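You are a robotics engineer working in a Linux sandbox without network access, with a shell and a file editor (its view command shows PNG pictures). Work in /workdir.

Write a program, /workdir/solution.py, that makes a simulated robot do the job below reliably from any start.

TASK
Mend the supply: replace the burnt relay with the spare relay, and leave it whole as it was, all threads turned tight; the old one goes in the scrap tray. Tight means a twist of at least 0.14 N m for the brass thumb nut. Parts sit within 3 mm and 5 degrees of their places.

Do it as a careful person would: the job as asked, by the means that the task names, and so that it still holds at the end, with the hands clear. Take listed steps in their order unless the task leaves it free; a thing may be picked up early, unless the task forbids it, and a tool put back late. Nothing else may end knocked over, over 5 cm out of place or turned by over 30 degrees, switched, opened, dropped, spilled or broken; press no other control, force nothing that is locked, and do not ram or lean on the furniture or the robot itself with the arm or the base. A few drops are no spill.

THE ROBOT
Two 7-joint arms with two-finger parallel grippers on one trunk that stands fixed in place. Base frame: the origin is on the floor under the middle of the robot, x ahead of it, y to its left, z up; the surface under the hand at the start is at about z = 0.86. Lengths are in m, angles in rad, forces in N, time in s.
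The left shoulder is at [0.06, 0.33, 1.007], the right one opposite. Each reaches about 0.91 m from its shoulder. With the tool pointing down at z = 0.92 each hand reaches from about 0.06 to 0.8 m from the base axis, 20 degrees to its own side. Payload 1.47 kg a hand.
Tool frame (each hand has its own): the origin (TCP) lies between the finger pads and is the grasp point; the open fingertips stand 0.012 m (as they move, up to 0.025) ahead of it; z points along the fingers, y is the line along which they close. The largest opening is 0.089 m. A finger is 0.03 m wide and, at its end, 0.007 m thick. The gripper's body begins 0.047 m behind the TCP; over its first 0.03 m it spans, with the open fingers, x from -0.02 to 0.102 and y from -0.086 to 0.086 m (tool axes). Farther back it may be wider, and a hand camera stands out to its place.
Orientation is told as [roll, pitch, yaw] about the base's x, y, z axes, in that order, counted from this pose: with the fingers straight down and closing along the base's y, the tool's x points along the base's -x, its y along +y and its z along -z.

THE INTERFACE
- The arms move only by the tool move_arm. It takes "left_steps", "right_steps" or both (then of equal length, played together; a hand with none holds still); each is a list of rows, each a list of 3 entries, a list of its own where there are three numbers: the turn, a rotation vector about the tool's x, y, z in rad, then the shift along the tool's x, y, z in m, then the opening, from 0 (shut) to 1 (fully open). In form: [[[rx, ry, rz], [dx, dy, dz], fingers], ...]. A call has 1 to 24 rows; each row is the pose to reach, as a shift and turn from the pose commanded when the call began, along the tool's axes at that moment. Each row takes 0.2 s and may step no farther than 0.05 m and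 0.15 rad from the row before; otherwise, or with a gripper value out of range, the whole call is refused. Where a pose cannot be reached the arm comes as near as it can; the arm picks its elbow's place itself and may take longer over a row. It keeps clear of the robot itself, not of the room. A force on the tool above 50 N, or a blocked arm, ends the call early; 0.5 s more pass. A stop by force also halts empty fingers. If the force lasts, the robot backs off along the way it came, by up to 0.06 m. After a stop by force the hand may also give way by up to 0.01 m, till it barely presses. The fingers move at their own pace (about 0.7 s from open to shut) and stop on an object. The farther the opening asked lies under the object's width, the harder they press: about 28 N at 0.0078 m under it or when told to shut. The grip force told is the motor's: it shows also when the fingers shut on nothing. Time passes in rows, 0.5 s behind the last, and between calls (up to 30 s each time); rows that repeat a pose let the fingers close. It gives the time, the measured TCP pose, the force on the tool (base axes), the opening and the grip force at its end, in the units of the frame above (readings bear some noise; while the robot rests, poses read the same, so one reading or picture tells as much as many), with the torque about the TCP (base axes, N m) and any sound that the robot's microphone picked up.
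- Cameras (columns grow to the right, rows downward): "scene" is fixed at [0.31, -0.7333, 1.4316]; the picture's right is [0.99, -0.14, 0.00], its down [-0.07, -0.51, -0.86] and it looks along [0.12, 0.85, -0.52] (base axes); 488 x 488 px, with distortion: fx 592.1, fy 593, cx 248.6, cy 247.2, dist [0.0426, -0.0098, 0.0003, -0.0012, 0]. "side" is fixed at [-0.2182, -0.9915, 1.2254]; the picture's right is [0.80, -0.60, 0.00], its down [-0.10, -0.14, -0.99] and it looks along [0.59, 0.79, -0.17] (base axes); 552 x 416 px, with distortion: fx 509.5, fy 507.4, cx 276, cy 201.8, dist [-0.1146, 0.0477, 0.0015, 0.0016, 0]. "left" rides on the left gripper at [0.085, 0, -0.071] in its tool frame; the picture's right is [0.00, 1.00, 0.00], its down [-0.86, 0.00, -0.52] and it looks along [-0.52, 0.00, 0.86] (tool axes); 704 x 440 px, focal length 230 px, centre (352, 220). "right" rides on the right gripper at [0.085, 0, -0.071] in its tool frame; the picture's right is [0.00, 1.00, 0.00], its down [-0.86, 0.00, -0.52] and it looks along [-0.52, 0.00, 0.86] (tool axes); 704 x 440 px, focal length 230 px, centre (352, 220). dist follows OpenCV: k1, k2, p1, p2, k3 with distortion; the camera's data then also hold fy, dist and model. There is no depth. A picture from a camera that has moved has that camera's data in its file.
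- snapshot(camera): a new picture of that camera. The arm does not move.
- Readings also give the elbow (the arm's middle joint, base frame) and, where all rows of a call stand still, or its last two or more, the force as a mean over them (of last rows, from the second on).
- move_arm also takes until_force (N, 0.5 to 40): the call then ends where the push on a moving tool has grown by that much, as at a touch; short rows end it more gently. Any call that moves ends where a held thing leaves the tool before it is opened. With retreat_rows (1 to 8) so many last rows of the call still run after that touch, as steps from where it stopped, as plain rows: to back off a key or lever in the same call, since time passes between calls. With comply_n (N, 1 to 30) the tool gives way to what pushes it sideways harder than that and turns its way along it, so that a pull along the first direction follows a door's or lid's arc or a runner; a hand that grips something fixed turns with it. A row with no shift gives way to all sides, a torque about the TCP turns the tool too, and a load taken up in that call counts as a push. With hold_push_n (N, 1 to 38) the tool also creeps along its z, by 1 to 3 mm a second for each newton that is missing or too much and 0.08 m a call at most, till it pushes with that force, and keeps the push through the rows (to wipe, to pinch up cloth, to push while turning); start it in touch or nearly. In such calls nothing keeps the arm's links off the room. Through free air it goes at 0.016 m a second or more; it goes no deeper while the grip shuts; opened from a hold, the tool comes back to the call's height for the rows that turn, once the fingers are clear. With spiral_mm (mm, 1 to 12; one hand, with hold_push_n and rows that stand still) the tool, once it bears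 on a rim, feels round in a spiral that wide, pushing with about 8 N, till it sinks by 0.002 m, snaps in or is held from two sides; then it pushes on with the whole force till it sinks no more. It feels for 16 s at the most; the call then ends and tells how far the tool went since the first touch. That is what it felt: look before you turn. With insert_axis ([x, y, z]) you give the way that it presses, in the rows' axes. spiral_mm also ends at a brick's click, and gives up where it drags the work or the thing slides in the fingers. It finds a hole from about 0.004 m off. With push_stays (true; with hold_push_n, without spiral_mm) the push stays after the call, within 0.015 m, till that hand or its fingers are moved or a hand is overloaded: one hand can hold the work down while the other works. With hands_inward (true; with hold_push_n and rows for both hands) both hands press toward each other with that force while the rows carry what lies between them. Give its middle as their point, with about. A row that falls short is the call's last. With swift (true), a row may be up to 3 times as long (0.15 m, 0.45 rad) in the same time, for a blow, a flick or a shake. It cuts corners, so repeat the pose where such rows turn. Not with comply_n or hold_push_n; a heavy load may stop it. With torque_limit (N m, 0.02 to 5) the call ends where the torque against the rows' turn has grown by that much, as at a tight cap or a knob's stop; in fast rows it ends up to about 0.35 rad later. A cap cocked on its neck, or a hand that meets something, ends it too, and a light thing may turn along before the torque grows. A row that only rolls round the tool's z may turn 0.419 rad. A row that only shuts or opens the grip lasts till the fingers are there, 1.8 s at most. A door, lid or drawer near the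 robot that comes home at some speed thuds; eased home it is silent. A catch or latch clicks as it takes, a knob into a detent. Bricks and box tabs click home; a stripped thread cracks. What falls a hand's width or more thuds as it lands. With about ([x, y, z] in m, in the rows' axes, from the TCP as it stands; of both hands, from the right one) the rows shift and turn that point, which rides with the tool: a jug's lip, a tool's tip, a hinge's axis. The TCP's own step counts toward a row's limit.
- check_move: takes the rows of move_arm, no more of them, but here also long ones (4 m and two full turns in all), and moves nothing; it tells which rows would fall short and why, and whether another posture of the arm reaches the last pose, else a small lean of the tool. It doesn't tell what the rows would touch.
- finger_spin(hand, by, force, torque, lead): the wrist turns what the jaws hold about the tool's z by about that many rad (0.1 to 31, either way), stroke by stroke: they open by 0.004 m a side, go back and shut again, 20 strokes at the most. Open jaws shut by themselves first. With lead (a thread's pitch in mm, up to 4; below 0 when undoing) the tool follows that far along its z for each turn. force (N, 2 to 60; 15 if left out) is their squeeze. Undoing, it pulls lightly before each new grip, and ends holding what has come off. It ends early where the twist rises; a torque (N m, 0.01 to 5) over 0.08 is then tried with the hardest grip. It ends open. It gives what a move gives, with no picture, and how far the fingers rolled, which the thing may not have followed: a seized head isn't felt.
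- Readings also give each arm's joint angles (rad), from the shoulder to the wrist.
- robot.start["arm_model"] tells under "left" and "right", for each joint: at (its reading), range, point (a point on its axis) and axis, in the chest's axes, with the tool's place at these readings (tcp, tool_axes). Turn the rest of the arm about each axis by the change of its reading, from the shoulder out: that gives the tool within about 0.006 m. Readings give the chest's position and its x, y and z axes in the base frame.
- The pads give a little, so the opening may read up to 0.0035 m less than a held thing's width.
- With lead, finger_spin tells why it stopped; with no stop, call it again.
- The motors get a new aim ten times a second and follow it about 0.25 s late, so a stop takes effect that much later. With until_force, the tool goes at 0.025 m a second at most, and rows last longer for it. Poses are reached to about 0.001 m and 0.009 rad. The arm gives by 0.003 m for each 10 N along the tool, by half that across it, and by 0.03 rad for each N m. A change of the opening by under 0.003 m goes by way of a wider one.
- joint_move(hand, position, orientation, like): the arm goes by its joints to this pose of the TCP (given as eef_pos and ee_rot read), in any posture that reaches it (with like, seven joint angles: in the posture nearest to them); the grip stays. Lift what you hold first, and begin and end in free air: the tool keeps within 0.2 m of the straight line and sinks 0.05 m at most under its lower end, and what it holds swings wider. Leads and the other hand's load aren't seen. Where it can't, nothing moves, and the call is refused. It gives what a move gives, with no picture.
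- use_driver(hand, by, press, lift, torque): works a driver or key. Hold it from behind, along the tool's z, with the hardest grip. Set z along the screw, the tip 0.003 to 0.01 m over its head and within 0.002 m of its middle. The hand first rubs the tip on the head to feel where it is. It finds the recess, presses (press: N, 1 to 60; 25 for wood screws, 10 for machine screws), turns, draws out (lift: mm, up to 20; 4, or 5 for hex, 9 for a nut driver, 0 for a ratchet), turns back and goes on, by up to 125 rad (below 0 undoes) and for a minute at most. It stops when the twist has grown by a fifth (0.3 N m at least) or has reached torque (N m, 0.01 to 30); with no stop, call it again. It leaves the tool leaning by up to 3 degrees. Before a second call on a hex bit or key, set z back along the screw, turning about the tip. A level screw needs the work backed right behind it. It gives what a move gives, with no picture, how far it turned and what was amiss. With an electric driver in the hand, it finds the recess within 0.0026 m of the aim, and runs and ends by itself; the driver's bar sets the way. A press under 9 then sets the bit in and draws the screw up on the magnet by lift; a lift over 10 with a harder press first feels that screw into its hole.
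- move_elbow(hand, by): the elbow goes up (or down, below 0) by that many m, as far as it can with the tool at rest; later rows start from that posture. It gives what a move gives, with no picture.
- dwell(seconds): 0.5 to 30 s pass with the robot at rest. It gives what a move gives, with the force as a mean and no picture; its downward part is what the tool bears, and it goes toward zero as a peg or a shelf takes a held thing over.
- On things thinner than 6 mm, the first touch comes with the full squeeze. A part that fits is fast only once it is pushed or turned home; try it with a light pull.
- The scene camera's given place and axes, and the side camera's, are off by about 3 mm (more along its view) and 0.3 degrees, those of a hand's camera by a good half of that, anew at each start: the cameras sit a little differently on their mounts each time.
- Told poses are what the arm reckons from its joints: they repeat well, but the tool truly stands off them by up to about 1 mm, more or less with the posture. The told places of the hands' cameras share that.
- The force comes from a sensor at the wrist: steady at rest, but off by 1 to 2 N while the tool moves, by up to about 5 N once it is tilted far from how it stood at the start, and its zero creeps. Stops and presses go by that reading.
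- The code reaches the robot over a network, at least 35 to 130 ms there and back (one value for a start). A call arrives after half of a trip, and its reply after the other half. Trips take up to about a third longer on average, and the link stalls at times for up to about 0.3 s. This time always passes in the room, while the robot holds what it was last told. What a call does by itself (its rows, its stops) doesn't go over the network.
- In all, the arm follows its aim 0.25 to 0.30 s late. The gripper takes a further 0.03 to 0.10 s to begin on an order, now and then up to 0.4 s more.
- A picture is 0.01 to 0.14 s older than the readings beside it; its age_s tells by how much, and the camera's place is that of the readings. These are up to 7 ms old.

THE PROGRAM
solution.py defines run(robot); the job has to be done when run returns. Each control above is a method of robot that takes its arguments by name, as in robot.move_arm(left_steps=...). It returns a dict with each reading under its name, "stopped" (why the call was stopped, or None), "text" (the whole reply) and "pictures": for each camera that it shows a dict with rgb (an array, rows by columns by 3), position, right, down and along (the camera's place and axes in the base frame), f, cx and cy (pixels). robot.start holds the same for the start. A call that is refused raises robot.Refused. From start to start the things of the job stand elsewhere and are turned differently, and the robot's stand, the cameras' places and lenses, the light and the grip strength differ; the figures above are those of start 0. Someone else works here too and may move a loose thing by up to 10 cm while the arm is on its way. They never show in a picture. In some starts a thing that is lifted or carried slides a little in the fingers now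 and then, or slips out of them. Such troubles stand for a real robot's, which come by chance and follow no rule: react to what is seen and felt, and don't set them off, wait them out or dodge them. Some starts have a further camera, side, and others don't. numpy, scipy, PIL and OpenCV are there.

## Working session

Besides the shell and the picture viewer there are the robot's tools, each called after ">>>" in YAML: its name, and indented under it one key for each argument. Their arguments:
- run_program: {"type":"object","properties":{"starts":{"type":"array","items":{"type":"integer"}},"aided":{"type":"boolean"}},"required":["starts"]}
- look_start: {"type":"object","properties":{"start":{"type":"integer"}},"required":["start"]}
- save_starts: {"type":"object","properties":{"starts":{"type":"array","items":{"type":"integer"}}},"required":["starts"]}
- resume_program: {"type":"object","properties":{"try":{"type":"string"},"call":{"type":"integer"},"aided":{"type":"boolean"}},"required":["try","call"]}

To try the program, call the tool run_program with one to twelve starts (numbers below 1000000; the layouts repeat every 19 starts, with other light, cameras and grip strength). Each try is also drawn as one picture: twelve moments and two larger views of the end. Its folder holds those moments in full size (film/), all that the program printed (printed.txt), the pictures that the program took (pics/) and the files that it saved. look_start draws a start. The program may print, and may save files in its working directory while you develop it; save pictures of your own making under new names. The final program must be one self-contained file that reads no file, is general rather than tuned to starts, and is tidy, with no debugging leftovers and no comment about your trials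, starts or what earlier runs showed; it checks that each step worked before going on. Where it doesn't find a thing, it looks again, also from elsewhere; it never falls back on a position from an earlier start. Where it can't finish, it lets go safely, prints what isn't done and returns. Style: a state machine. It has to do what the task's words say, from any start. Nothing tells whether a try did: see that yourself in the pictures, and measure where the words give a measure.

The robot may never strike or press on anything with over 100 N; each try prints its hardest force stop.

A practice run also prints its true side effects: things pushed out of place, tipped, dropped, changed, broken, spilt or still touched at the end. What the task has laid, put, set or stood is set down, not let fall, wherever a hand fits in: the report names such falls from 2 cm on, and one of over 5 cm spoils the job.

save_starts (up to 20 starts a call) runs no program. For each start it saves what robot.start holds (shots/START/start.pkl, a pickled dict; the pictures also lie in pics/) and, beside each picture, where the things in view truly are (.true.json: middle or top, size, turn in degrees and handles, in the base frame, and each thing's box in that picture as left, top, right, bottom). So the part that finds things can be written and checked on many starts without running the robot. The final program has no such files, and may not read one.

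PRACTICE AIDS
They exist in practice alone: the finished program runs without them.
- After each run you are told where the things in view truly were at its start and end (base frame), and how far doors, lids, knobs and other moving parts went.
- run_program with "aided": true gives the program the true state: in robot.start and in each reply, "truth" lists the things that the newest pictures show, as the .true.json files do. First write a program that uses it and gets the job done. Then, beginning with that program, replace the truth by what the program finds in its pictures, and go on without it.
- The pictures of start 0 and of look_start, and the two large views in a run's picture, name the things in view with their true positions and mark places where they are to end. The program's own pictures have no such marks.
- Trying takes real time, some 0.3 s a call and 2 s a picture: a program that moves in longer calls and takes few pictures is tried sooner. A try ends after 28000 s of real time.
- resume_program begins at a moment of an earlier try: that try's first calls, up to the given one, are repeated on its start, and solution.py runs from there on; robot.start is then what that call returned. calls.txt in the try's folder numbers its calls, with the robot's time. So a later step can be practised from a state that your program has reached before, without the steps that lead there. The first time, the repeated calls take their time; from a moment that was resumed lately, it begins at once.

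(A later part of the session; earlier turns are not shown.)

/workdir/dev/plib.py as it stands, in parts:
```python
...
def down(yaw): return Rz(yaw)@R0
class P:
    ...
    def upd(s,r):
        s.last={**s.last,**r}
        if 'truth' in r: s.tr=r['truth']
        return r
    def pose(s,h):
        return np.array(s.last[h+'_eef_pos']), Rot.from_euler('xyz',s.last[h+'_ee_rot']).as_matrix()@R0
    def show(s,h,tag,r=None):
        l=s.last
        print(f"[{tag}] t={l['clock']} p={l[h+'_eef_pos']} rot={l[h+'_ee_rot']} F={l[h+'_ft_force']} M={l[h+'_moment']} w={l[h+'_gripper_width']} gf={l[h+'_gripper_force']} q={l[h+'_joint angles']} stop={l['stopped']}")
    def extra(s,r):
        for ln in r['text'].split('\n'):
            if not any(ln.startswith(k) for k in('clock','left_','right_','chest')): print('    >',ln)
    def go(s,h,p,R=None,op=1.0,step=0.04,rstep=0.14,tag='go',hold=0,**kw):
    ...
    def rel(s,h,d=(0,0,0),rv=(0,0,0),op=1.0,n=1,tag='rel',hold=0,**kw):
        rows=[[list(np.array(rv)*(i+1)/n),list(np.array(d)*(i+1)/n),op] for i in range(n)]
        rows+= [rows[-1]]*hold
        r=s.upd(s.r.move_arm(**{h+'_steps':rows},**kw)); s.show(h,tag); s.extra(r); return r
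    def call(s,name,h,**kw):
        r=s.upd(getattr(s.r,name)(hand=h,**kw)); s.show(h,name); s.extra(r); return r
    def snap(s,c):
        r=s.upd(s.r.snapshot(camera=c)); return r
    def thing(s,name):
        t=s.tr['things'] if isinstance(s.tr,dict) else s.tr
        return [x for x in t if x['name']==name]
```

View /workdir/v/a.png

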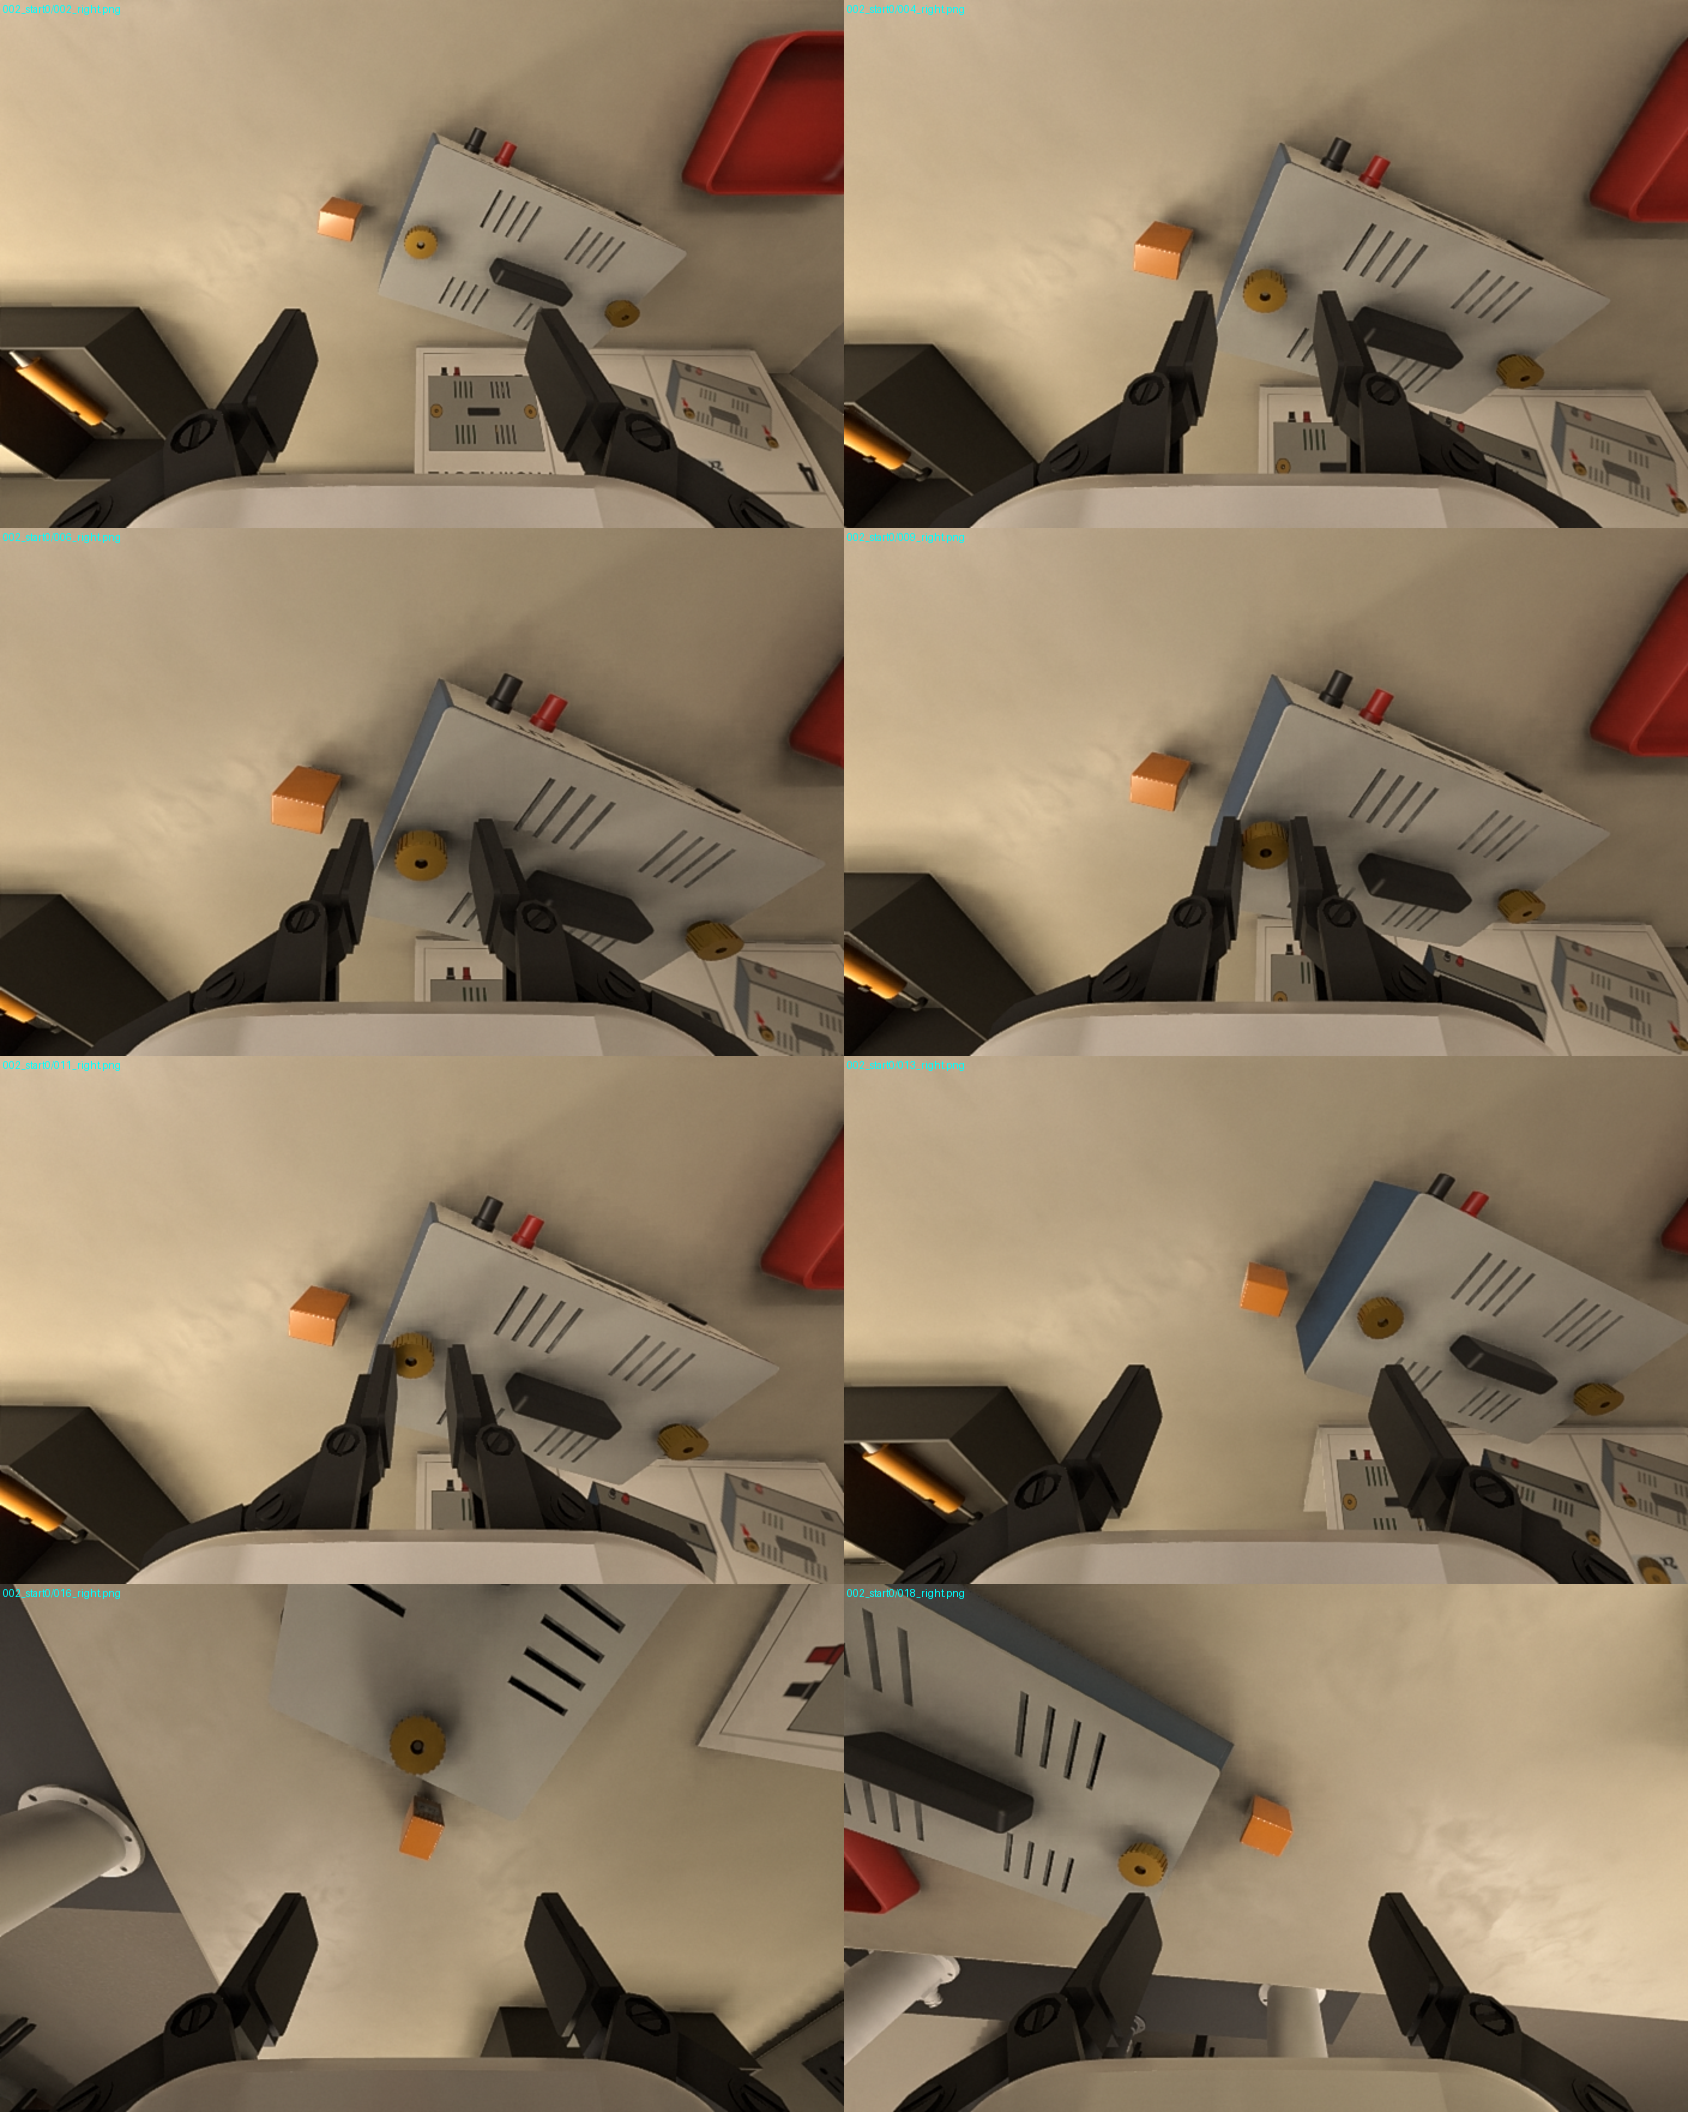

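```bash
cd /workdir; python3 - <<'EOF'
s=open('dev/plib.py').read()
s=s.replace("if not any(ln.startswith(k) for k in('clock','left_','right_','chest'))","if not any(ln.startswith(k) for k in('clock','left_','right_','chest','left joints','right joints'))")
s=s.replace("""print(f"[{tag}] t={l['clock']} p={l[h+'_eef_pos']} rot={l[h+'_ee_rot']} F={l[h+'_ft_force']} M={l[h+'_moment']} w={l[h+'_gripper_width']} gf={l[h+'_gripper_force']} q={l[h+'_joint angles']} stop={l['stopped']}")""",
"""print(f"[{tag}] t={l['clock']} p={l[h+'_eef_pos']} r={l[h+'_ee_rot']} F={l[h+'_ft_force']} M={l[h+'_moment']} w={l[h+'_gripper_width']} gf={l[h+'_gripper_force']} q7={l[h+'_joint angles'][6]}"+(f" stop={l['stopped']}" if l['stopped'] else ''))""")
s+='''
    def tru(s,*names):
        for n in names:
            for t in s.thing(n): print('   truth',n,t['centre'],t['yaw'],t['tilt'],t['foot_top_z'])
    def goto(s,h,p,R=None,op=1.0,**kw):
        s.go(h,p,R,op,**kw)
        return s.go(h,p,R,op,tag='fine')
'''
open('dev/plib.py','w').write(s)
EOF
cat > dev/e2.py <<'EOF'
def run(robot):
    p=P(robot)
    nuts=p.thing('brass thumb nut')
    n=np.array(nuts[1]['centre'])
    h='right'
    p.goto(h,n+[0,0,0.06],down(-0.4),op=0.4)
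    p.goto(h,[n[0],n[1],0.954],down(-0.4),op=0.4)
    for i in range(4):
        r=p.call('finger_spin',h,by=-31,lead=-0.7,force=30)
        p.snap(h); p.tru('brass thumb nut','bench supply case')
        if p.last[h+'_gripper_force']>3: break
    p.rel(h,d=(0,0,-0.03),op=0.0,n=3); p.snap(h); p.tru('brass thumb nut','bench supply case')
EOF
cat dev/plib.py dev/e2.py > solution.py
```

```text
(no output)
```

>>> run_program:
  starts: [0]
  aided: true

```text
start 0: the program ran to its end; ended at 185 s after 12 calls; force stops 0; side effects: ps nut1 is still touched; picture: runs/003_start0/film.png
truly, at the start (base frame, m): bench supply case middle [0.492, -0.072, 0.898], turned -112.0 degrees; supply cover middle [0.499, -0.075, 0.935], turned -112.0 degrees; spare relay middle [0.47, -0.222, 0.881], turned 164.0 degrees; brass thumb nut middle [0.531, 0.005, 0.933], turned -112.0 degrees; brass thumb nut middle [0.467, -0.155, 0.933], turned -112.0 degrees; scrap top [0.399, 0.13, 0.864], turned -90.0 degrees; scrap tray middle [0.399, 0.13, 0.875], turned -90.0 degrees; supply leaflet middle [0.746, 0.048, 0.993], turned -91.0 degrees
truly, at the end (base frame, m): bench supply case middle [0.491, -0.072, 0.898], turned -112.0 degrees; supply cover middle [0.499, -0.075, 0.935], turned -112.0 degrees; spare relay middle [0.47, -0.222, 0.881], turned 164.0 degrees; brass thumb nut middle [0.531, 0.005, 0.933], turned -112.0 degrees; brass thumb nut middle [0.468, -0.155, 0.973], turned -92.0 degrees; scrap top [0.399, 0.13, 0.864], turned -90.0 degrees; scrap tray middle [0.399, 0.13, 0.875], turned -90.0 degrees; supply leaflet middle [0.746, 0.048, 0.993], turned -91.0 degrees
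[go] t=2.0 p=[0.4672, -0.1541, 0.9929] r=[0.0, 0.002, -0.396] F=[-0.3, 0.1, 0.0] M=[-0.02, -0.03, 0.0] w=0.0356 gf=0.0 q7=-2.26
[fine] t=2.9 p=[0.4671, -0.1555, 0.9933] r=[0.002, 0.0, -0.405] F=[-0.1, -0.1, 0.2] M=[0.02, -0.01, 0.0] w=0.0356 gf=0.1 q7=-2.251
[go] t=3.7 p=[0.467, -0.1552, 0.9534] r=[-0.004, -0.003, -0.396] F=[-0.2, 0.0, -0.1] M=[0.0, -0.03, 0.01] w=0.0356 gf=0.0 q7=-2.276
[fine] t=4.6 p=[0.4669, -0.1549, 0.954] r=[0.007, -0.001, -0.405] F=[0.0, 0.0, -0.1] M=[0.0, 0.0, 0.0] w=0.0356 gf=0.1 q7=-2.271
[finger_spin] t=78.8 p=[0.4675, -0.155, 0.9562] r=[-0.003, 0.004, -0.061] F=[-0.1, 0.1, 0.1] M=[-0.02, -0.01, 0.0] w=0.0328 gf=0.0 q7=-2.667
    > fingers rolled: -16.057
    > strokes: 6
   truth brass thumb nut [0.531, 0.005, 0.933] -112.0 0 [0.927, 0.94]
   truth brass thumb nut [0.467, -0.155, 0.936] 88.0 0 [0.929, 0.942]
   truth bench supply case [0.492, -0.072, 0.898] -112.0 0 [0.86, 0.937]
[finger_spin] t=153.0 p=[0.4673, -0.1551, 0.9584] r=[-0.01, -0.002, -0.063] F=[-0.2, -0.2, -0.1] M=[0.03, -0.02, 0.01] w=0.0328 gf=0.0 q7=-2.667
    > fingers rolled: -15.708
    > strokes: 6
   truth brass thumb nut [0.531, 0.005, 0.933] -112.0 0 [0.927, 0.94]
   truth brass thumb nut [0.467, -0.155, 0.938] -93.0 0 [0.931, 0.944]
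   truth bench supply case [0.491, -0.072, 0.898] -112.0 0 [0.86, 0.937]
[finger_spin] t=183.5 p=[0.4679, -0.1553, 0.9643] r=[-0.005, -0.002, -0.054] F=[-0.3, 0.0, -0.8] M=[0.0, -0.02, 0.0] w=0.022 gf=27.8 q7=-2.683 stop=it has come off its thread and is still held
    > fingers rolled: -6.283
    > strokes: 3
    > stopped: it has come off its thread and is still held
   truth brass thumb nut [0.531, 0.005, 0.933] -112.0 0 [0.927, 0.94]
   truth brass thumb nut [0.468, -0.155, 0.943] -92.0 0 [0.937, 0.95]
   truth bench supply case [0.491, -0.072, 0.898] -112.0 0 [0.86, 0.937]
[rel] t=184.9 p=[0.4678, -0.1554, 0.9941] r=[-0.005, -0.002, -0.054] F=[-0.1, -0.1, -0.7] M=[0.02, -0.01, 0.01] w=0.022 gf=28.4 q7=-2.684
   truth brass thumb nut [0.531, 0.005, 0.933] -112.0 0 [0.927, 0.94]
   truth brass thumb nut [0.468, -0.155, 0.973] -92.0 0 [0.966, 0.98]
   truth bench supply case [0.491, -0.072, 0.898] -112.0 0 [0.86, 0.937]
```

```bash
cd /workdir; d=$(ls -d runs/* | tail -1); cat $d/printed.txt
```

```text
[go] t=2.0 p=[0.4672, -0.1541, 0.9929] r=[0.0, 0.002, -0.396] F=[-0.3, 0.1, 0.0] M=[-0.02, -0.03, 0.0] w=0.0356 gf=0.0 q7=-2.26
[fine] t=2.9 p=[0.4671, -0.1555, 0.9933] r=[0.002, 0.0, -0.405] F=[-0.1, -0.1, 0.2] M=[0.02, -0.01, 0.0] w=0.0356 gf=0.1 q7=-2.251
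[go] t=3.7 p=[0.467, -0.1552, 0.9534] r=[-0.004, -0.003, -0.396] F=[-0.2, 0.0, -0.1] M=[0.0, -0.03, 0.01] w=0.0356 gf=0.0 q7=-2.276
[fine] t=4.6 p=[0.4669, -0.1549, 0.954] r=[0.007, -0.001, -0.405] F=[0.0, 0.0, -0.1] M=[0.0, 0.0, 0.0] w=0.0356 gf=0.1 q7=-2.271
[finger_spin] t=78.8 p=[0.4675, -0.155, 0.9562] r=[-0.003, 0.004, -0.061] F=[-0.1, 0.1, 0.1] M=[-0.02, -0.01, 0.0] w=0.0328 gf=0.0 q7=-2.667
    > fingers rolled: -16.057
    > strokes: 6
   truth brass thumb nut [0.531, 0.005, 0.933] -112.0 0 [0.927, 0.94]
   truth brass thumb nut [0.467, -0.155, 0.936] 88.0 0 [0.929, 0.942]
   truth bench supply case [0.492, -0.072, 0.898] -112.0 0 [0.86, 0.937]
[finger_spin] t=153.0 p=[0.4673, -0.1551, 0.9584] r=[-0.01, -0.002, -0.063] F=[-0.2, -0.2, -0.1] M=[0.03, -0.02, 0.01] w=0.0328 gf=0.0 q7=-2.667
    > fingers rolled: -15.708
    > strokes: 6
   truth brass thumb nut [0.531, 0.005, 0.933] -112.0 0 [0.927, 0.94]
   truth brass thumb nut [0.467, -0.155, 0.938] -93.0 0 [0.931, 0.944]
   truth bench supply case [0.491, -0.072, 0.898] -112.0 0 [0.86, 0.937]
[finger_spin] t=183.5 p=[0.4679, -0.1553, 0.9643] r=[-0.005, -0.002, -0.054] F=[-0.3, 0.0, -0.8] M=[0.0, -0.02, 0.0] w=0.022 gf=27.8 q7=-2.683 stop=it has come off its thread and is still held
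    > fingers rolled: -6.283
    > strokes: 3
    > stopped: it has come off its thread and is still held
   truth brass thumb nut [0.531, 0.005, 0.933] -112.0 0 [0.927, 0.94]
   truth brass thumb nut [0.468, -0.155, 0.943] -92.0 0 [0.937, 0.95]
   truth bench supply case [0.491, -0.072, 0.898] -112.0 0 [0.86, 0.937]
[rel] t=184.9 p=[0.4678, -0.1554, 0.9941] r=[-0.005, -0.002, -0.054] F=[-0.1, -0.1, -0.7] M=[0.02, -0.01, 0.01] w=0.022 gf=28.4 q7=-2.684
   truth brass thumb nut [0.531, 0.005, 0.933] -112.0 0 [0.927, 0.94]
   truth brass thumb nut [0.468, -0.155, 0.973] -92.0 0 [0.966, 0.98]
   truth bench supply case [0.491, -0.072, 0.898] -112.0 0 [0.86, 0.937]
```

```bash
cd /workdir; cat > dev/e3.py <<'EOF'
def run(robot):
    p=P(robot); h='right'
    p.goto(h,[0.36,-0.15,0.99],down(-0.4),op=0)
    p.snap(h)
    p.goto(h,[0.36,-0.15,0.895],down(-0.4),op=0)
    p.rel(h,d=(0,0,0.02),n=10,op=0,until_force=3)
    p.tru('brass thumb nut')
    p.rel(h,op=0.4,hold=2)
    p.rel(h,d=(0,0,-0.11),n=3,op=0.4); p.snap(h); p.tru('brass thumb nut')
    n=np.array([0.531,0.005,0.933])
    p.goto(h,n+[0,0,0.06],down(-0.4),op=0.38)
    p.go(h,n+[0,0,0.06],down(-2.5),op=0.38)
    p.goto(h,n+[0,0,0.06],down(-4.4),op=0.38)
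    p.go(h,[n[0],n[1],0.954],down(-4.4),op=0.38)
    print(p.last['text'])
    for i in range(9):
        t0=time.time()
        rows=[[[0,0,0],[0,0,0],0.0]]+[[[0,0,-0.41*(k+1)],[0,0,0],0.0] for k in range(12)]
        try:
            r=p.upd(robot.move_arm(right_steps=rows))
        except robot.Refused as e:
            print('refused',e); break
        p.show(h,'turn'); p.extra(r)
        p.rel(h,d=(0,0,-0.003),op=0,hold=2,tag='pull')
        if p.last[h+'_ft_force'][2]>-3: break
        rows=[[[0,0,0],[0,0,0.0024],0.0],[[0,0,0],[0,0,0.0024],0.38]]+[[[0,0,0.41*(k+1)],[0,0,0.0024],0.38] for k in range(12)]
        r=p.upd(robot.move_arm(right_steps=rows))
        p.show(h,'back'); p.extra(r); print('real',time.time()-t0)
    p.snap(h); p.tru('brass thumb nut','bench supply case')
EOF
cat dev/plib.py dev/e3.py > solution.py
```

```text
(no output)
```

>>> resume_program:
  try: "003_start0"
  call: 12
  aided: true

```text
start 0: the program ran to its end; ended at 272 s after 39 calls; force stops 0; side effects: ps nut0 is still touched; picture: runs/004_start0/film.png
truly, at the start (base frame, m): bench supply case middle [0.492, -0.072, 0.898], turned -112.0 degrees; supply cover middle [0.499, -0.075, 0.935], turned -112.0 degrees; spare relay middle [0.47, -0.222, 0.881], turned 164.0 degrees; brass thumb nut middle [0.531, 0.005, 0.933], turned -112.0 degrees; brass thumb nut middle [0.467, -0.155, 0.933], turned -112.0 degrees; scrap top [0.399, 0.13, 0.864], turned -90.0 degrees; scrap tray middle [0.399, 0.13, 0.875], turned -90.0 degrees; supply leaflet middle [0.746, 0.048, 0.993], turned -91.0 degrees
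truly, at the end (base frame, m): bench supply case middle [0.491, -0.072, 0.898], turned -112.0 degrees; supply cover middle [0.499, -0.075, 0.935], turned -112.0 degrees; spare relay middle [0.47, -0.222, 0.881], turned 164.0 degrees; brass thumb nut middle [0.531, 0.005, 0.941], turned -18.0 degrees; brass thumb nut middle [0.36, -0.15, 0.866], turned -112.0 degrees; burnt relay middle [0.486, -0.109, 0.894], turned -112.0 degrees; scrap top [0.399, 0.13, 0.864], turned -90.0 degrees; scrap tray middle [0.399, 0.13, 0.875], turned -90.0 degrees; supply leaflet middle [0.746, 0.048, 0.993], turned -91.0 degrees; black wall adapter middle [0.953, 0.0, 1.03], turned -90.0 degrees
.4, 2.4] M=[-0.01, 0.01, -0.01] w=0.0216 gf=27.8 q7=-2.937
[pull] t=229.7 p=[0.5312, 0.0048, 0.9563] r=[-0.004, 0.005, 0.523] F=[0.5, 0.9, -4.4] M=[-0.07, -0.09, 0.01] w=0.0216 gf=27.9 q7=-2.934
[back] t=233.5 p=[0.5316, 0.0047, 0.9563] r=[0.004, 0.0, 1.881] F=[0.0, 0.4, 0.0] M=[-0.05, 0.0, 0.01] w=0.0336 gf=0.0 q7=1.813
real 9.038798093795776
[turn] t=237.1 p=[0.5309, 0.0046, 0.9566] r=[-0.002, 0.005, 0.524] F=[0.1, 0.0, 2.2] M=[-0.02, 0.02, -0.01] w=0.0216 gf=27.9 q7=-2.932
[pull] t=238.4 p=[0.531, 0.0046, 0.9566] r=[-0.002, 0.005, 0.524] F=[0.8, 0.6, -4.6] M=[0.05, -0.02, 0.04] w=0.022 gf=28.1 q7=-2.932
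[back] t=242.1 p=[0.5313, 0.0038, 0.9564] r=[0.003, 0.002, 1.878] F=[-0.2, -0.4, -0.2] M=[0.05, -0.01, 0.02] w=0.0336 gf=0.2 q7=1.819
real 8.234765768051147
[turn] t=245.5 p=[0.5304, 0.0045, 0.9571] r=[0.0, 0.005, 0.526] F=[-3.4, 0.1, 3.0] M=[-0.03, 0.05, -0.01] w=0.022 gf=27.8 q7=-2.936
[pull] t=246.8 p=[0.5305, 0.0045, 0.9572] r=[0.0, 0.007, 0.524] F=[-2.4, 1.1, -3.4] M=[0.01, -0.02, 0.01] w=0.0216 gf=28.1 q7=-2.932
[back] t=250.5 p=[0.5309, 0.0048, 0.9571] r=[0.003, -0.003, 1.879] F=[0.0, 0.0, -0.2] M=[0.0, 0.01, 0.02] w=0.0336 gf=0.0 q7=1.813
real 8.148945808410645
[turn] t=253.9 p=[0.5307, 0.0046, 0.958] r=[-0.002, 0.002, 0.529] F=[-2.8, -0.7, 2.0] M=[0.01, 0.01, 0.0] w=0.0216 gf=28.1 q7=-2.939
[pull] t=255.2 p=[0.5307, 0.0046, 0.958] r=[0.0, 0.003, 0.525] F=[-2.6, 0.3, -3.7] M=[0.07, 0.02, 0.03] w=0.0212 gf=27.5 q7=-2.936
[back] t=259.1 p=[0.5319, 0.0045, 0.9577] r=[0.005, 0.002, 1.883] F=[0.0, -0.2, 0.0] M=[0.03, 0.01, 0.01] w=0.0344 gf=0.1 q7=1.81
real 8.777714967727661
[turn] t=262.5 p=[0.5311, 0.0048, 0.9583] r=[-0.002, 0.005, 0.523] F=[-0.7, -0.6, 2.2] M=[-0.01, 0.0, 0.0] w=0.022 gf=28.0 q7=-2.936
[pull] t=263.8 p=[0.5311, 0.0048, 0.9583] r=[-0.002, 0.005, 0.52] F=[0.6, 0.8, -4.6] M=[0.01, -0.04, 0.03] w=0.022 gf=28.4 q7=-2.932
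[back] t=267.5 p=[0.5315, 0.0052, 0.9582] r=[0.003, 0.0, 1.88] F=[-0.1, -0.1, 0.0] M=[0.02, 0.0, 0.02] w=0.0336 gf=0.1 q7=1.813
real 7.644207239151001
[turn] t=270.9 p=[0.531, 0.0043, 0.9583] r=[0.003, 0.002, 0.524] F=[-1.6, 0.2, 0.3] M=[0.0, 0.0, 0.01] w=0.0216 gf=28.0 q7=-2.941
[pull] t=272.2 p=[0.5307, 0.0042, 0.9614] r=[0.004, 0.002, 0.52] F=[-0.1, -0.1, -0.5] M=[0.01, 0.01, 0.01] w=0.0216 gf=28.1 q7=-2.939
   truth brass thumb nut [0.531, 0.005, 0.941] -18.0 0 [0.935, 0.948]
   truth brass thumb nut [0.36, -0.15, 0.866] -112.0 0 [0.86, 0.873]
   truth bench supply case [0.491, -0.072, 0.898] -112.0 0 [0.86, 0.937]
```

```bash
cd /workdir; head -45 runs/004_start0/printed.txt | grep -v "^left_\|^chest"; tail -3 runs/004_start0/calls.txt
```

```text
[go] t=186.4 p=[0.3603, -0.15, 0.9901] r=[-0.002, 0.004, -0.399] F=[0.1, 0.1, -0.4] M=[-0.01, 0.02, 0.01] w=0.022 gf=27.5 q7=-2.271
[fine] t=187.3 p=[0.3601, -0.1499, 0.99] r=[0.0, -0.005, -0.4] F=[-0.2, -0.1, -0.5] M=[0.01, -0.01, 0.01] w=0.022 gf=27.8 q7=-2.267
[go] t=188.8 p=[0.3595, -0.1496, 0.8948] r=[0.003, 0.002, -0.402] F=[0.1, 0.1, -0.4] M=[-0.02, 0.02, 0.01] w=0.022 gf=27.7 q7=-2.262
[fine] t=189.7 p=[0.3602, -0.1497, 0.8949] r=[0.001, 0.002, -0.402] F=[-0.3, 0.0, -0.4] M=[0.0, -0.03, 0.01] w=0.022 gf=28.0 q7=-2.262
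[rel] t=191.5 p=[0.3604, -0.15, 0.8877] r=[0.001, 0.002, -0.402] F=[-0.1, 0.0, -0.2] M=[-0.01, 0.01, 0.01] w=0.022 gf=28.0 q7=-2.262 stop=stopped in row 6 (right hand): the force on the tool changed by as much as was asked; the commanded pose now lies on the row's line, as far along as the tool got
    > stopped in row 6 (right hand): the force on the tool changed by as much as was asked; the commanded pose now lies on the row's line, as far along as the tool got
   truth brass thumb nut [0.531, 0.005, 0.933] -112.0 0 [0.927, 0.94]
   truth brass thumb nut [0.36, -0.15, 0.867] -112.0 0 [0.86, 0.873]
[rel] t=193.0 p=[0.3604, -0.15, 0.8877] r=[0.001, 0.002, -0.402] F=[0.0, 0.1, -0.1] M=[-0.01, 0.01, 0.01] w=0.036 gf=0.0 q7=-2.262
[rel] t=194.3 p=[0.3596, -0.1503, 0.9977] r=[0.0, -0.005, -0.401] F=[-0.3, -0.1, 0.0] M=[0.02, -0.03, 0.02] w=0.036 gf=0.0 q7=-2.26
   truth brass thumb nut [0.531, 0.005, 0.933] -112.0 0 [0.927, 0.94]
   truth brass thumb nut [0.36, -0.15, 0.866] -112.0 0 [0.86, 0.873]
[go] t=196.3 p=[0.5311, 0.006, 0.9916] r=[-0.004, 0.006, -0.401] F=[-0.2, -0.2, 0.0] M=[0.04, -0.03, 0.01] w=0.0336 gf=0.1 q7=-2.066
[fine] t=197.1 p=[0.5311, 0.0052, 0.9936] r=[0.0, -0.003, -0.393] F=[-0.1, 0.0, -0.6] M=[0.0, 0.01, 0.01] w=0.0336 gf=0.1 q7=-2.072
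[go] t=201.0 p=[0.5306, 0.0051, 0.9931] r=[-0.004, -0.002, -2.501] F=[-0.2, 0.0, -0.2] M=[-0.01, -0.02, 0.01] w=0.0336 gf=0.2 q7=-0.024
[go] t=204.5 p=[0.5317, 0.005, 0.9929] r=[-0.004, 0.0, 1.881] F=[0.0, -0.2, 0.0] M=[0.03, 0.01, 0.02] w=0.0336 gf=0.0 q7=1.826
[fine] t=205.3 p=[0.5303, 0.0051, 0.9927] r=[-0.004, 0.0, 1.881] F=[0.0, 0.1, 0.0] M=[-0.01, 0.02, 0.01] w=0.0336 gf=0.1 q7=1.829
[go] t=207.0 p=[0.5313, 0.0044, 0.9553] r=[0.007, 0.004, 1.881] F=[-0.4, -0.3, -0.2] M=[0.04, -0.04, 0.01] w=0.0336 gf=0.0 q7=1.822
clock: 207.0
right_eef_pos: [0.5313, 0.0044, 0.9553]
right_ee_rot: [0.007, 0.004, 1.881]
right_ft_force: [-0.4, -0.3, -0.2]
right_moment: [0.04, -0.04, 0.01]
right_gripper_width: 0.0336
right_gripper_force: 0.0
right_joint angles: [0.792, 0.387, -0.215, 1.576, 0.086, 1.196, 1.822]
right_elbow: [0.1791, -0.225, 1.259]
right joints allow a turn about the tool's z of: [1.396, -5.061]
[turn] t=210.4 p=[0.531, 0.0046, 0.9561] r=[0.0, 0.007, 0.529] F=[-2.3, 0.0, 1.5] M=[-0.06, 0.09, -0.01] w=0.0216 gf=28.0 q7=-2.943
[pull] t=211.7 p=[0.5311, 0.0046, 0.9561] r=[0.004, 0.009, 0.526] F=[-2.8, 0.5, -3.9] M=[0.09, 0.05, 0.03] w=0.0216 gf=27.5 q7=-2.943
[back] t=215.4 p=[0.5315, 0.0048, 0.9556] r=[0.005, -0.003, 1.883] F=[-0.2, -0.5, -0.6] M=[0.06, -0.01, 0.01] w=0.0336 gf=0.2 q7=1.805
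real 8.285889863967896
[turn] t=219.1 p=[0.5311, 0.0046, 0.9564] r=[0.0, 0.007, 0.525] F=[-3.0, 0.2, 0.4] M=[-0.2, -0.02, 0.0] w=0.022 gf=27.9 q7=-2.937
[pull] t=220.3 p=[0.5311, 0.0046, 0.9564] r=[0.0, 0.009, 0.524] F=[-2.4, 1.4, -5.9] M=[-0.04, -0.04, -0.01] w=0.022 gf=27.8 q7=-2.936
[back] t=224.8 p=[0.5308, 0.0047, 0.9551] r=[0.002, -0.001, 1.887] F=[-0.2, -0.1, 0.1] M=[0.02, -0.02, 0.01] w=0.034 gf=0.1 q7=1.806
49 270.9 s move_arm
50 272.2 s move_arm
51 272.3 s snapshot
```

```bash
cd /workdir; cat > dev/e4.py <<'EOF'
def run(robot):
    p=P(robot); h='right'
    p.rel(h,d=(0,0,-0.03),op=0.0,n=3); p.snap(h)
    p.goto(h,[0.36,-0.10,0.99],down(-0.4),op=0)
    p.goto(h,[0.36,-0.10,0.895],down(-0.4),op=0)
    p.rel(h,d=(0,0,0.02),n=10,op=0,until_force=3)
    p.rel(h,op=0.4,hold=2)
    p.rel(h,d=(0,0,-0.13),n=3,op=0.4); p.snap(h); p.tru('brass thumb nut')
    c=np.array([0.499,-0.075,0.935]); yaw=math.radians(-112)
    p.goto(h,c+[0,0,0.10],down(yaw),op=0.5); p.snap(h)
    p.goto(h,[c[0],c[1],0.954],down(yaw),op=0.5); p.snap(h)
    p.rel(h,op=0,hold=2); p.snap(h)
    p.rel(h,d=(0,0,-0.015),op=0,n=5,hold=2);p.tru('supply cover')
    p.rel(h,d=(0,0,-0.04),op=0,n=3,hold=2); p.snap(h); p.tru('supply cover')
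    p.goto(h,[0.47,-0.36,1.0],down(yaw),op=0); p.snap(h); p.tru('supply cover')
    p.goto(h,[0.47,-0.36,0.90],down(yaw),op=0)
    p.rel(h,d=(0,0,0.02),n=10,op=0,until_force=4)
    p.rel(h,op=0.5,hold=2)
    p.rel(h,d=(0,0,-0.13),n=3,op=0.5); p.snap(h); p.tru('supply cover')
    b=np.array([0.486,-0.109,0.894])
    for y in(0,-1.95,-3.5):
        p.goto(h,b+[0,0,0.12],down(y),op=1); p.snap(h)
    p.goto(h,b+[0,0,0.07],down(yaw),op=.6); p.snap(h)
    p.tru('burnt relay','bench supply case')
EOF
cat dev/plib.py dev/e4.py > solution.py
```

```text
(no output)
```

>>> resume_program:
  try: "004_start0"
  call: 39
  aided: true

```text
start 0: the program ran to its end; ended at 290 s after 42 calls; force stops 0; side effects: ps cover is still touched; picture: runs/005_start0/film.png
truly, at the start (base frame, m): bench supply case middle [0.492, -0.072, 0.898], turned -112.0 degrees; supply cover middle [0.499, -0.075, 0.935], turned -112.0 degrees; spare relay middle [0.47, -0.222, 0.881], turned 164.0 degrees; brass thumb nut middle [0.531, 0.005, 0.933], turned -112.0 degrees; brass thumb nut middle [0.467, -0.155, 0.933], turned -112.0 degrees; scrap top [0.399, 0.13, 0.864], turned -90.0 degrees; scrap tray middle [0.399, 0.13, 0.875], turned -90.0 degrees; supply leaflet middle [0.746, 0.048, 0.993], turned -91.0 degrees
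truly, at the end (base frame, m): bench supply case middle [0.438, -0.126, 0.898], turned -80.0 degrees; supply cover middle [0.447, -0.126, 0.935], turned -80.0 degrees; spare relay middle [0.474, -0.239, 0.881], turned 173.0 degrees; brass thumb nut middle [0.431, -0.04, 0.936], turned -130.0 degrees; brass thumb nut middle [0.36, -0.15, 0.866], turned -112.0 degrees; scrap top [0.399, 0.13, 0.864], turned -90.0 degrees; scrap tray middle [0.399, 0.13, 0.875], turned -90.0 degrees; supply leaflet middle [0.746, 0.048, 0.993], turned -91.0 degrees
1] w=0.0 gf=23.0 q7=3.06
    > right hand out of reach, approached as far as the arm can: row 1 (row 1: the arm would meet the robot's body; short by 0.032 m and 0.14 rad)
[fine] t=269.9 p=[0.3729, -0.1034, 1.1126] r=[-0.004, 0.011, -0.513] F=[-0.1, 0.0, -0.2] M=[0.0, 0.0, 0.02] w=0.0 gf=23.0 q7=3.06
    > right hand out of reach, approached as far as the arm can: row 1 (row 1: the arm would meet the robot's body; short by 0.032 m and 0.14 rad)
[rel] t=272.5 p=[0.3729, -0.1039, 1.0929] r=[-0.004, 0.012, -0.513] F=[-0.2, 0.0, 0.0] M=[-0.01, -0.01, 0.02] w=0.0 gf=23.0 q7=3.056
[rel] t=274.2 p=[0.3729, -0.1039, 1.0929] r=[-0.004, 0.012, -0.513] F=[-0.2, 0.0, 0.1] M=[0.0, -0.01, 0.01] w=0.0448 gf=0.1 q7=3.056
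[rel] t=275.1 p=[0.3724, -0.1038, 1.1132] r=[-0.005, 0.012, -0.512] F=[-0.3, -0.1, 0.1] M=[0.01, -0.02, 0.01] w=0.0448 gf=0.0 q7=3.061
    > right hand out of reach, approached as far as the arm can: row 1 (row 1: the arm would meet the robot's body; short by 0.023 m and 0.0 rad)
   truth supply cover [0.447, -0.125, 0.935] -80.0 0 [0.924, 0.947]
[go] t=276.7 p=[0.4864, -0.109, 1.0138] r=[-0.002, -0.002, 0.0] F=[-0.8, 0.1, -0.4] M=[-0.03, -0.1, 0.02] w=0.0888 gf=0.1 q7=2.723
[fine] t=277.5 p=[0.4864, -0.1088, 1.0139] r=[-0.002, 0.003, 0.0] F=[-0.2, 0.0, 0.0] M=[0.01, -0.02, 0.01] w=0.0888 gf=0.1 q7=2.724
[go] t=279.0 p=[0.4858, -0.1089, 1.0136] r=[0.0, 0.002, -0.338] F=[-0.3, -0.1, -0.2] M=[0.02, -0.03, 0.01] w=0.0888 gf=0.0 q7=3.061
    > right hand out of reach, approached as far as the arm can: row 3 (row 3: joint 7 at its end (1 is at the shoulder); short by 0.001 m and 0.087 rad)
[fine] t=279.9 p=[0.4858, -0.1087, 1.0136] r=[0.0, 0.003, -0.335] F=[-0.2, -0.1, -0.2] M=[0.01, -0.01, 0.01] w=0.0888 gf=0.1 q7=3.06
    > right hand out of reach, approached as far as the arm can: row 1 (row 1: joint 7 at its end (1 is at the shoulder); short by 0.0 m and 0.14 rad)
[go] t=285.3 p=[0.4863, -0.1089, 1.0136] r=[0.0, -0.002, 2.782] F=[-0.3, 0.1, -0.3] M=[-0.01, -0.04, 0.01] w=0.0888 gf=0.1 q7=-0.059
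[fine] t=286.2 p=[0.4857, -0.1093, 1.0146] r=[0.0, -0.002, 2.78] F=[-0.2, 0.4, 0.0] M=[-0.06, -0.02, 0.01] w=0.0888 gf=0.0 q7=-0.058
[go] t=289.4 p=[0.4858, -0.1069, 0.9686] r=[0.002, 0.0, -1.949] F=[0.4, 4.6, 8.6] M=[0.11, 0.28, -0.17] w=0.0536 gf=2.1 q7=-1.599
[fine] t=290.2 p=[0.4846, -0.107, 0.9675] r=[-0.009, 0.002, -1.953] F=[-1.9, 8.0, 16.2] M=[0.12, 0.6, -0.22] w=0.0552 gf=5.7 q7=-1.595
   truth bench supply case [0.438, -0.126, 0.898] -80.0 0 [0.86, 0.937]
```

```bash
cd /workdir; grep -n "reach\|go\]" runs/005_start0/printed.txt | head -20; python3 - <<'EOF'
s=open('dev/plib.py').read()
s+='''
    def yaw(s,h):
        y=s.last[h+'_ee_rot'][2]; q=s.last[h+'_joint angles']
        ref=(-(q[6]+2.6) if h=='right' else q[6]+2.6)
        return y+2*np.pi*round((ref-y)/(2*np.pi))
    def mv(s,h,p,yaw,op=1.0,fine=True,**kw):
        p0,_=s.pose(h); y0=s.yaw(h)
        n=max(1,int(math.ceil(abs(yaw-y0)/2.8)))
        for i in range(n):
            s.go(h,p0+(np.array(p)-p0)*(i+1)/n,down(y0+(yaw-y0)*(i+1)/n),op,**kw)
        if fine: s.go(h,p,down(yaw),op,tag='fine')
'''
open('dev/plib.py','w').write(s)
EOF
cat > dev/e4.py <<'EOF'
def run(robot):
    p=P(robot); h='right'
    p.rel(h,d=(0,0,-0.03),op=0.0,n=3); p.snap(h)
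    p.mv('left',[0.3,0.35,1.12],0,fine=False)
    p.mv(h,[0.36,-0.10,0.99],-0.4,op=0)
    p.mv(h,[0.36,-0.10,0.895],-0.4,op=0)
    p.rel(h,d=(0,0,0.02),n=10,op=0,until_force=3)
    p.rel(h,op=0.4,hold=2)
    p.rel(h,d=(0,0,-0.13),n=3,op=0.4); p.snap(h); p.tru('brass thumb nut')
    c=np.array([0.499,-0.075,0.935]); yaw=math.radians(-112)
    p.mv(h,c+[0,0,0.10],yaw,op=0.5); p.snap(h)
    p.mv(h,[c[0],c[1],0.954],yaw,op=0.5); p.snap(h)
    p.rel(h,op=0,hold=2); p.snap(h)
    p.rel(h,d=(0,0,-0.015),op=0,n=5,hold=2);p.tru('supply cover')
    p.rel(h,d=(0,0,-0.04),op=0,n=3,hold=2); p.snap(h); p.tru('supply cover')
    p.mv(h,[0.47,-0.38,1.0],yaw,op=0); p.snap(h); p.tru('supply cover')
    p.mv(h,[0.47,-0.38,0.90],yaw,op=0)
    p.rel(h,d=(0,0,0.02),n=10,op=0,until_force=4)
    p.rel(h,op=0.5,hold=2)
    p.rel(h,d=(0,0,-0.13),n=3,op=0.5); p.snap(h); p.tru('supply cover')
    b=np.array([0.486,-0.109,0.894])
    for y in(0,-3.5,-1.95):
        p.mv(h,b+[0,0,0.12],y,op=1); p.snap(h)
    p.mv(h,b+[0,0,0.07],yaw,op=.6); p.snap(h)
    p.tru('burnt relay','bench supply case')
EOF
cat dev/plib.py dev/e4.py > solution.py
```

```text
2:[go] t=247.8 p=[0.4257, -0.0594, 0.998] r=[0.021, -0.012, 0.45] F=[-0.4, 0.3, 0.0] M=[-0.04, -0.04, 0.0] w=0.0 gf=22.5 q7=2.695 stop=stopped in row 13 (right hand): the held thing left the tool; the commanded pose is now the measured one
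5:[go] t=250.9 p=[0.3598, -0.1024, 0.9491] r=[-0.002, 0.004, -0.398] F=[-0.2, -0.1, 0.0] M=[0.01, -0.02, 0.02] w=0.0 gf=22.8 q7=3.061
6:    > right hand out of reach, approached as far as the arm can: row 2 (row 2: joint 2, 7 at its end (1 is at the shoulder); short by 0.022 m and 0.0 rad)
8:    > right hand out of reach, approached as far as the arm can: row 1 (row 1: joint 2, 7 at its end (1 is at the shoulder); short by 0.019 m and 0.017 rad)
10:    > right hand out of reach, approached as far as the arm can: row 6 (row 6: joint 2, 7 at its end (1 is at the shoulder); short by 0.004 m and 0.0 rad)
15:[go] t=257.8 p=[0.3721, -0.1035, 1.059] r=[-0.004, 0.012, -0.513] F=[-0.2, 0.2, -0.1] M=[-0.03, -0.02, 0.01] w=0.0448 gf=0.0 q7=3.06
16:    > right hand out of reach, approached as far as the arm can: row 2 (row 2: the arm would meet the robot's body; short by 0.012 m and 0.14 rad)
18:    > right hand out of reach, approached as far as the arm can: row 1 (row 1: the arm would meet the robot's body; short by 0.012 m and 0.14 rad)
19:[go] t=259.6 p=[0.372, -0.1034, 1.0592] r=[-0.004, 0.012, -0.513] F=[-0.1, 0.1, 0.0] M=[-0.01, 0.0, 0.01] w=0.0448 gf=0.1 q7=3.06
20:    > right hand out of reach, approached as far as the arm can: row 1 (row 1: joint 7 at its end (1 is at the shoulder); short by 0.015 m and 0.14 rad)
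22:    > right hand out of reach, approached as far as the arm can: row 1 (row 1: joint 7 at its end (1 is at the shoulder); short by 0.015 m and 0.14 rad)
28:[go] t=267.1 p=[0.3729, -0.1034, 1.1126] r=[-0.004, 0.011, -0.513] F=[-0.1, -0.1, -0.2] M=[0.01, 0.01, 0.01] w=0.0 gf=22.5 q7=3.06
29:    > right hand out of reach, approached as far as the arm can: row 1 (row 1: the arm would meet the robot's body; short by 0.027 m and 0.14 rad)
31:    > right hand out of reach, approached as far as the arm can: row 1 (row 1: the arm would meet the robot's body; short by 0.027 m and 0.14 rad)
33:[go] t=269.0 p=[0.3729, -0.1034, 1.1126] r=[-0.004, 0.011, -0.513] F=[-0.1, -0.1, -0.2] M=[0.01, 0.0, 0.01] w=0.0 gf=23.0 q7=3.06
34:    > right hand out of reach, approached as far as the arm can: row 1 (row 1: the arm would meet the robot's body; short by 0.032 m and 0.14 rad)
36:    > right hand out of reach, approached as far as the arm can: row 1 (row 1: the arm would meet the robot's body; short by 0.032 m and 0.14 rad)
40:    > right hand out of reach, approached as far as the arm can: row 1 (row 1: the arm would meet the robot's body; short by 0.023 m and 0.0 rad)
42:[go] t=276.7 p=[0.4864, -0.109, 1.0138] r=[-0.002, -0.002, 0.0] F=[-0.8, 0.1, -0.4] M=[-0.03, -0.1, 0.02] w=0.0888 gf=0.1 q7=2.723
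44:[go] t=279.0 p=[0.4858, -0.1089, 1.0136] r=[0.0, 0.002, -0.338] F=[-0.3, -0.1, -0.2] M=[0.02, -0.03, 0.01] w=0.0888 gf=0.0 q7=3.061
```

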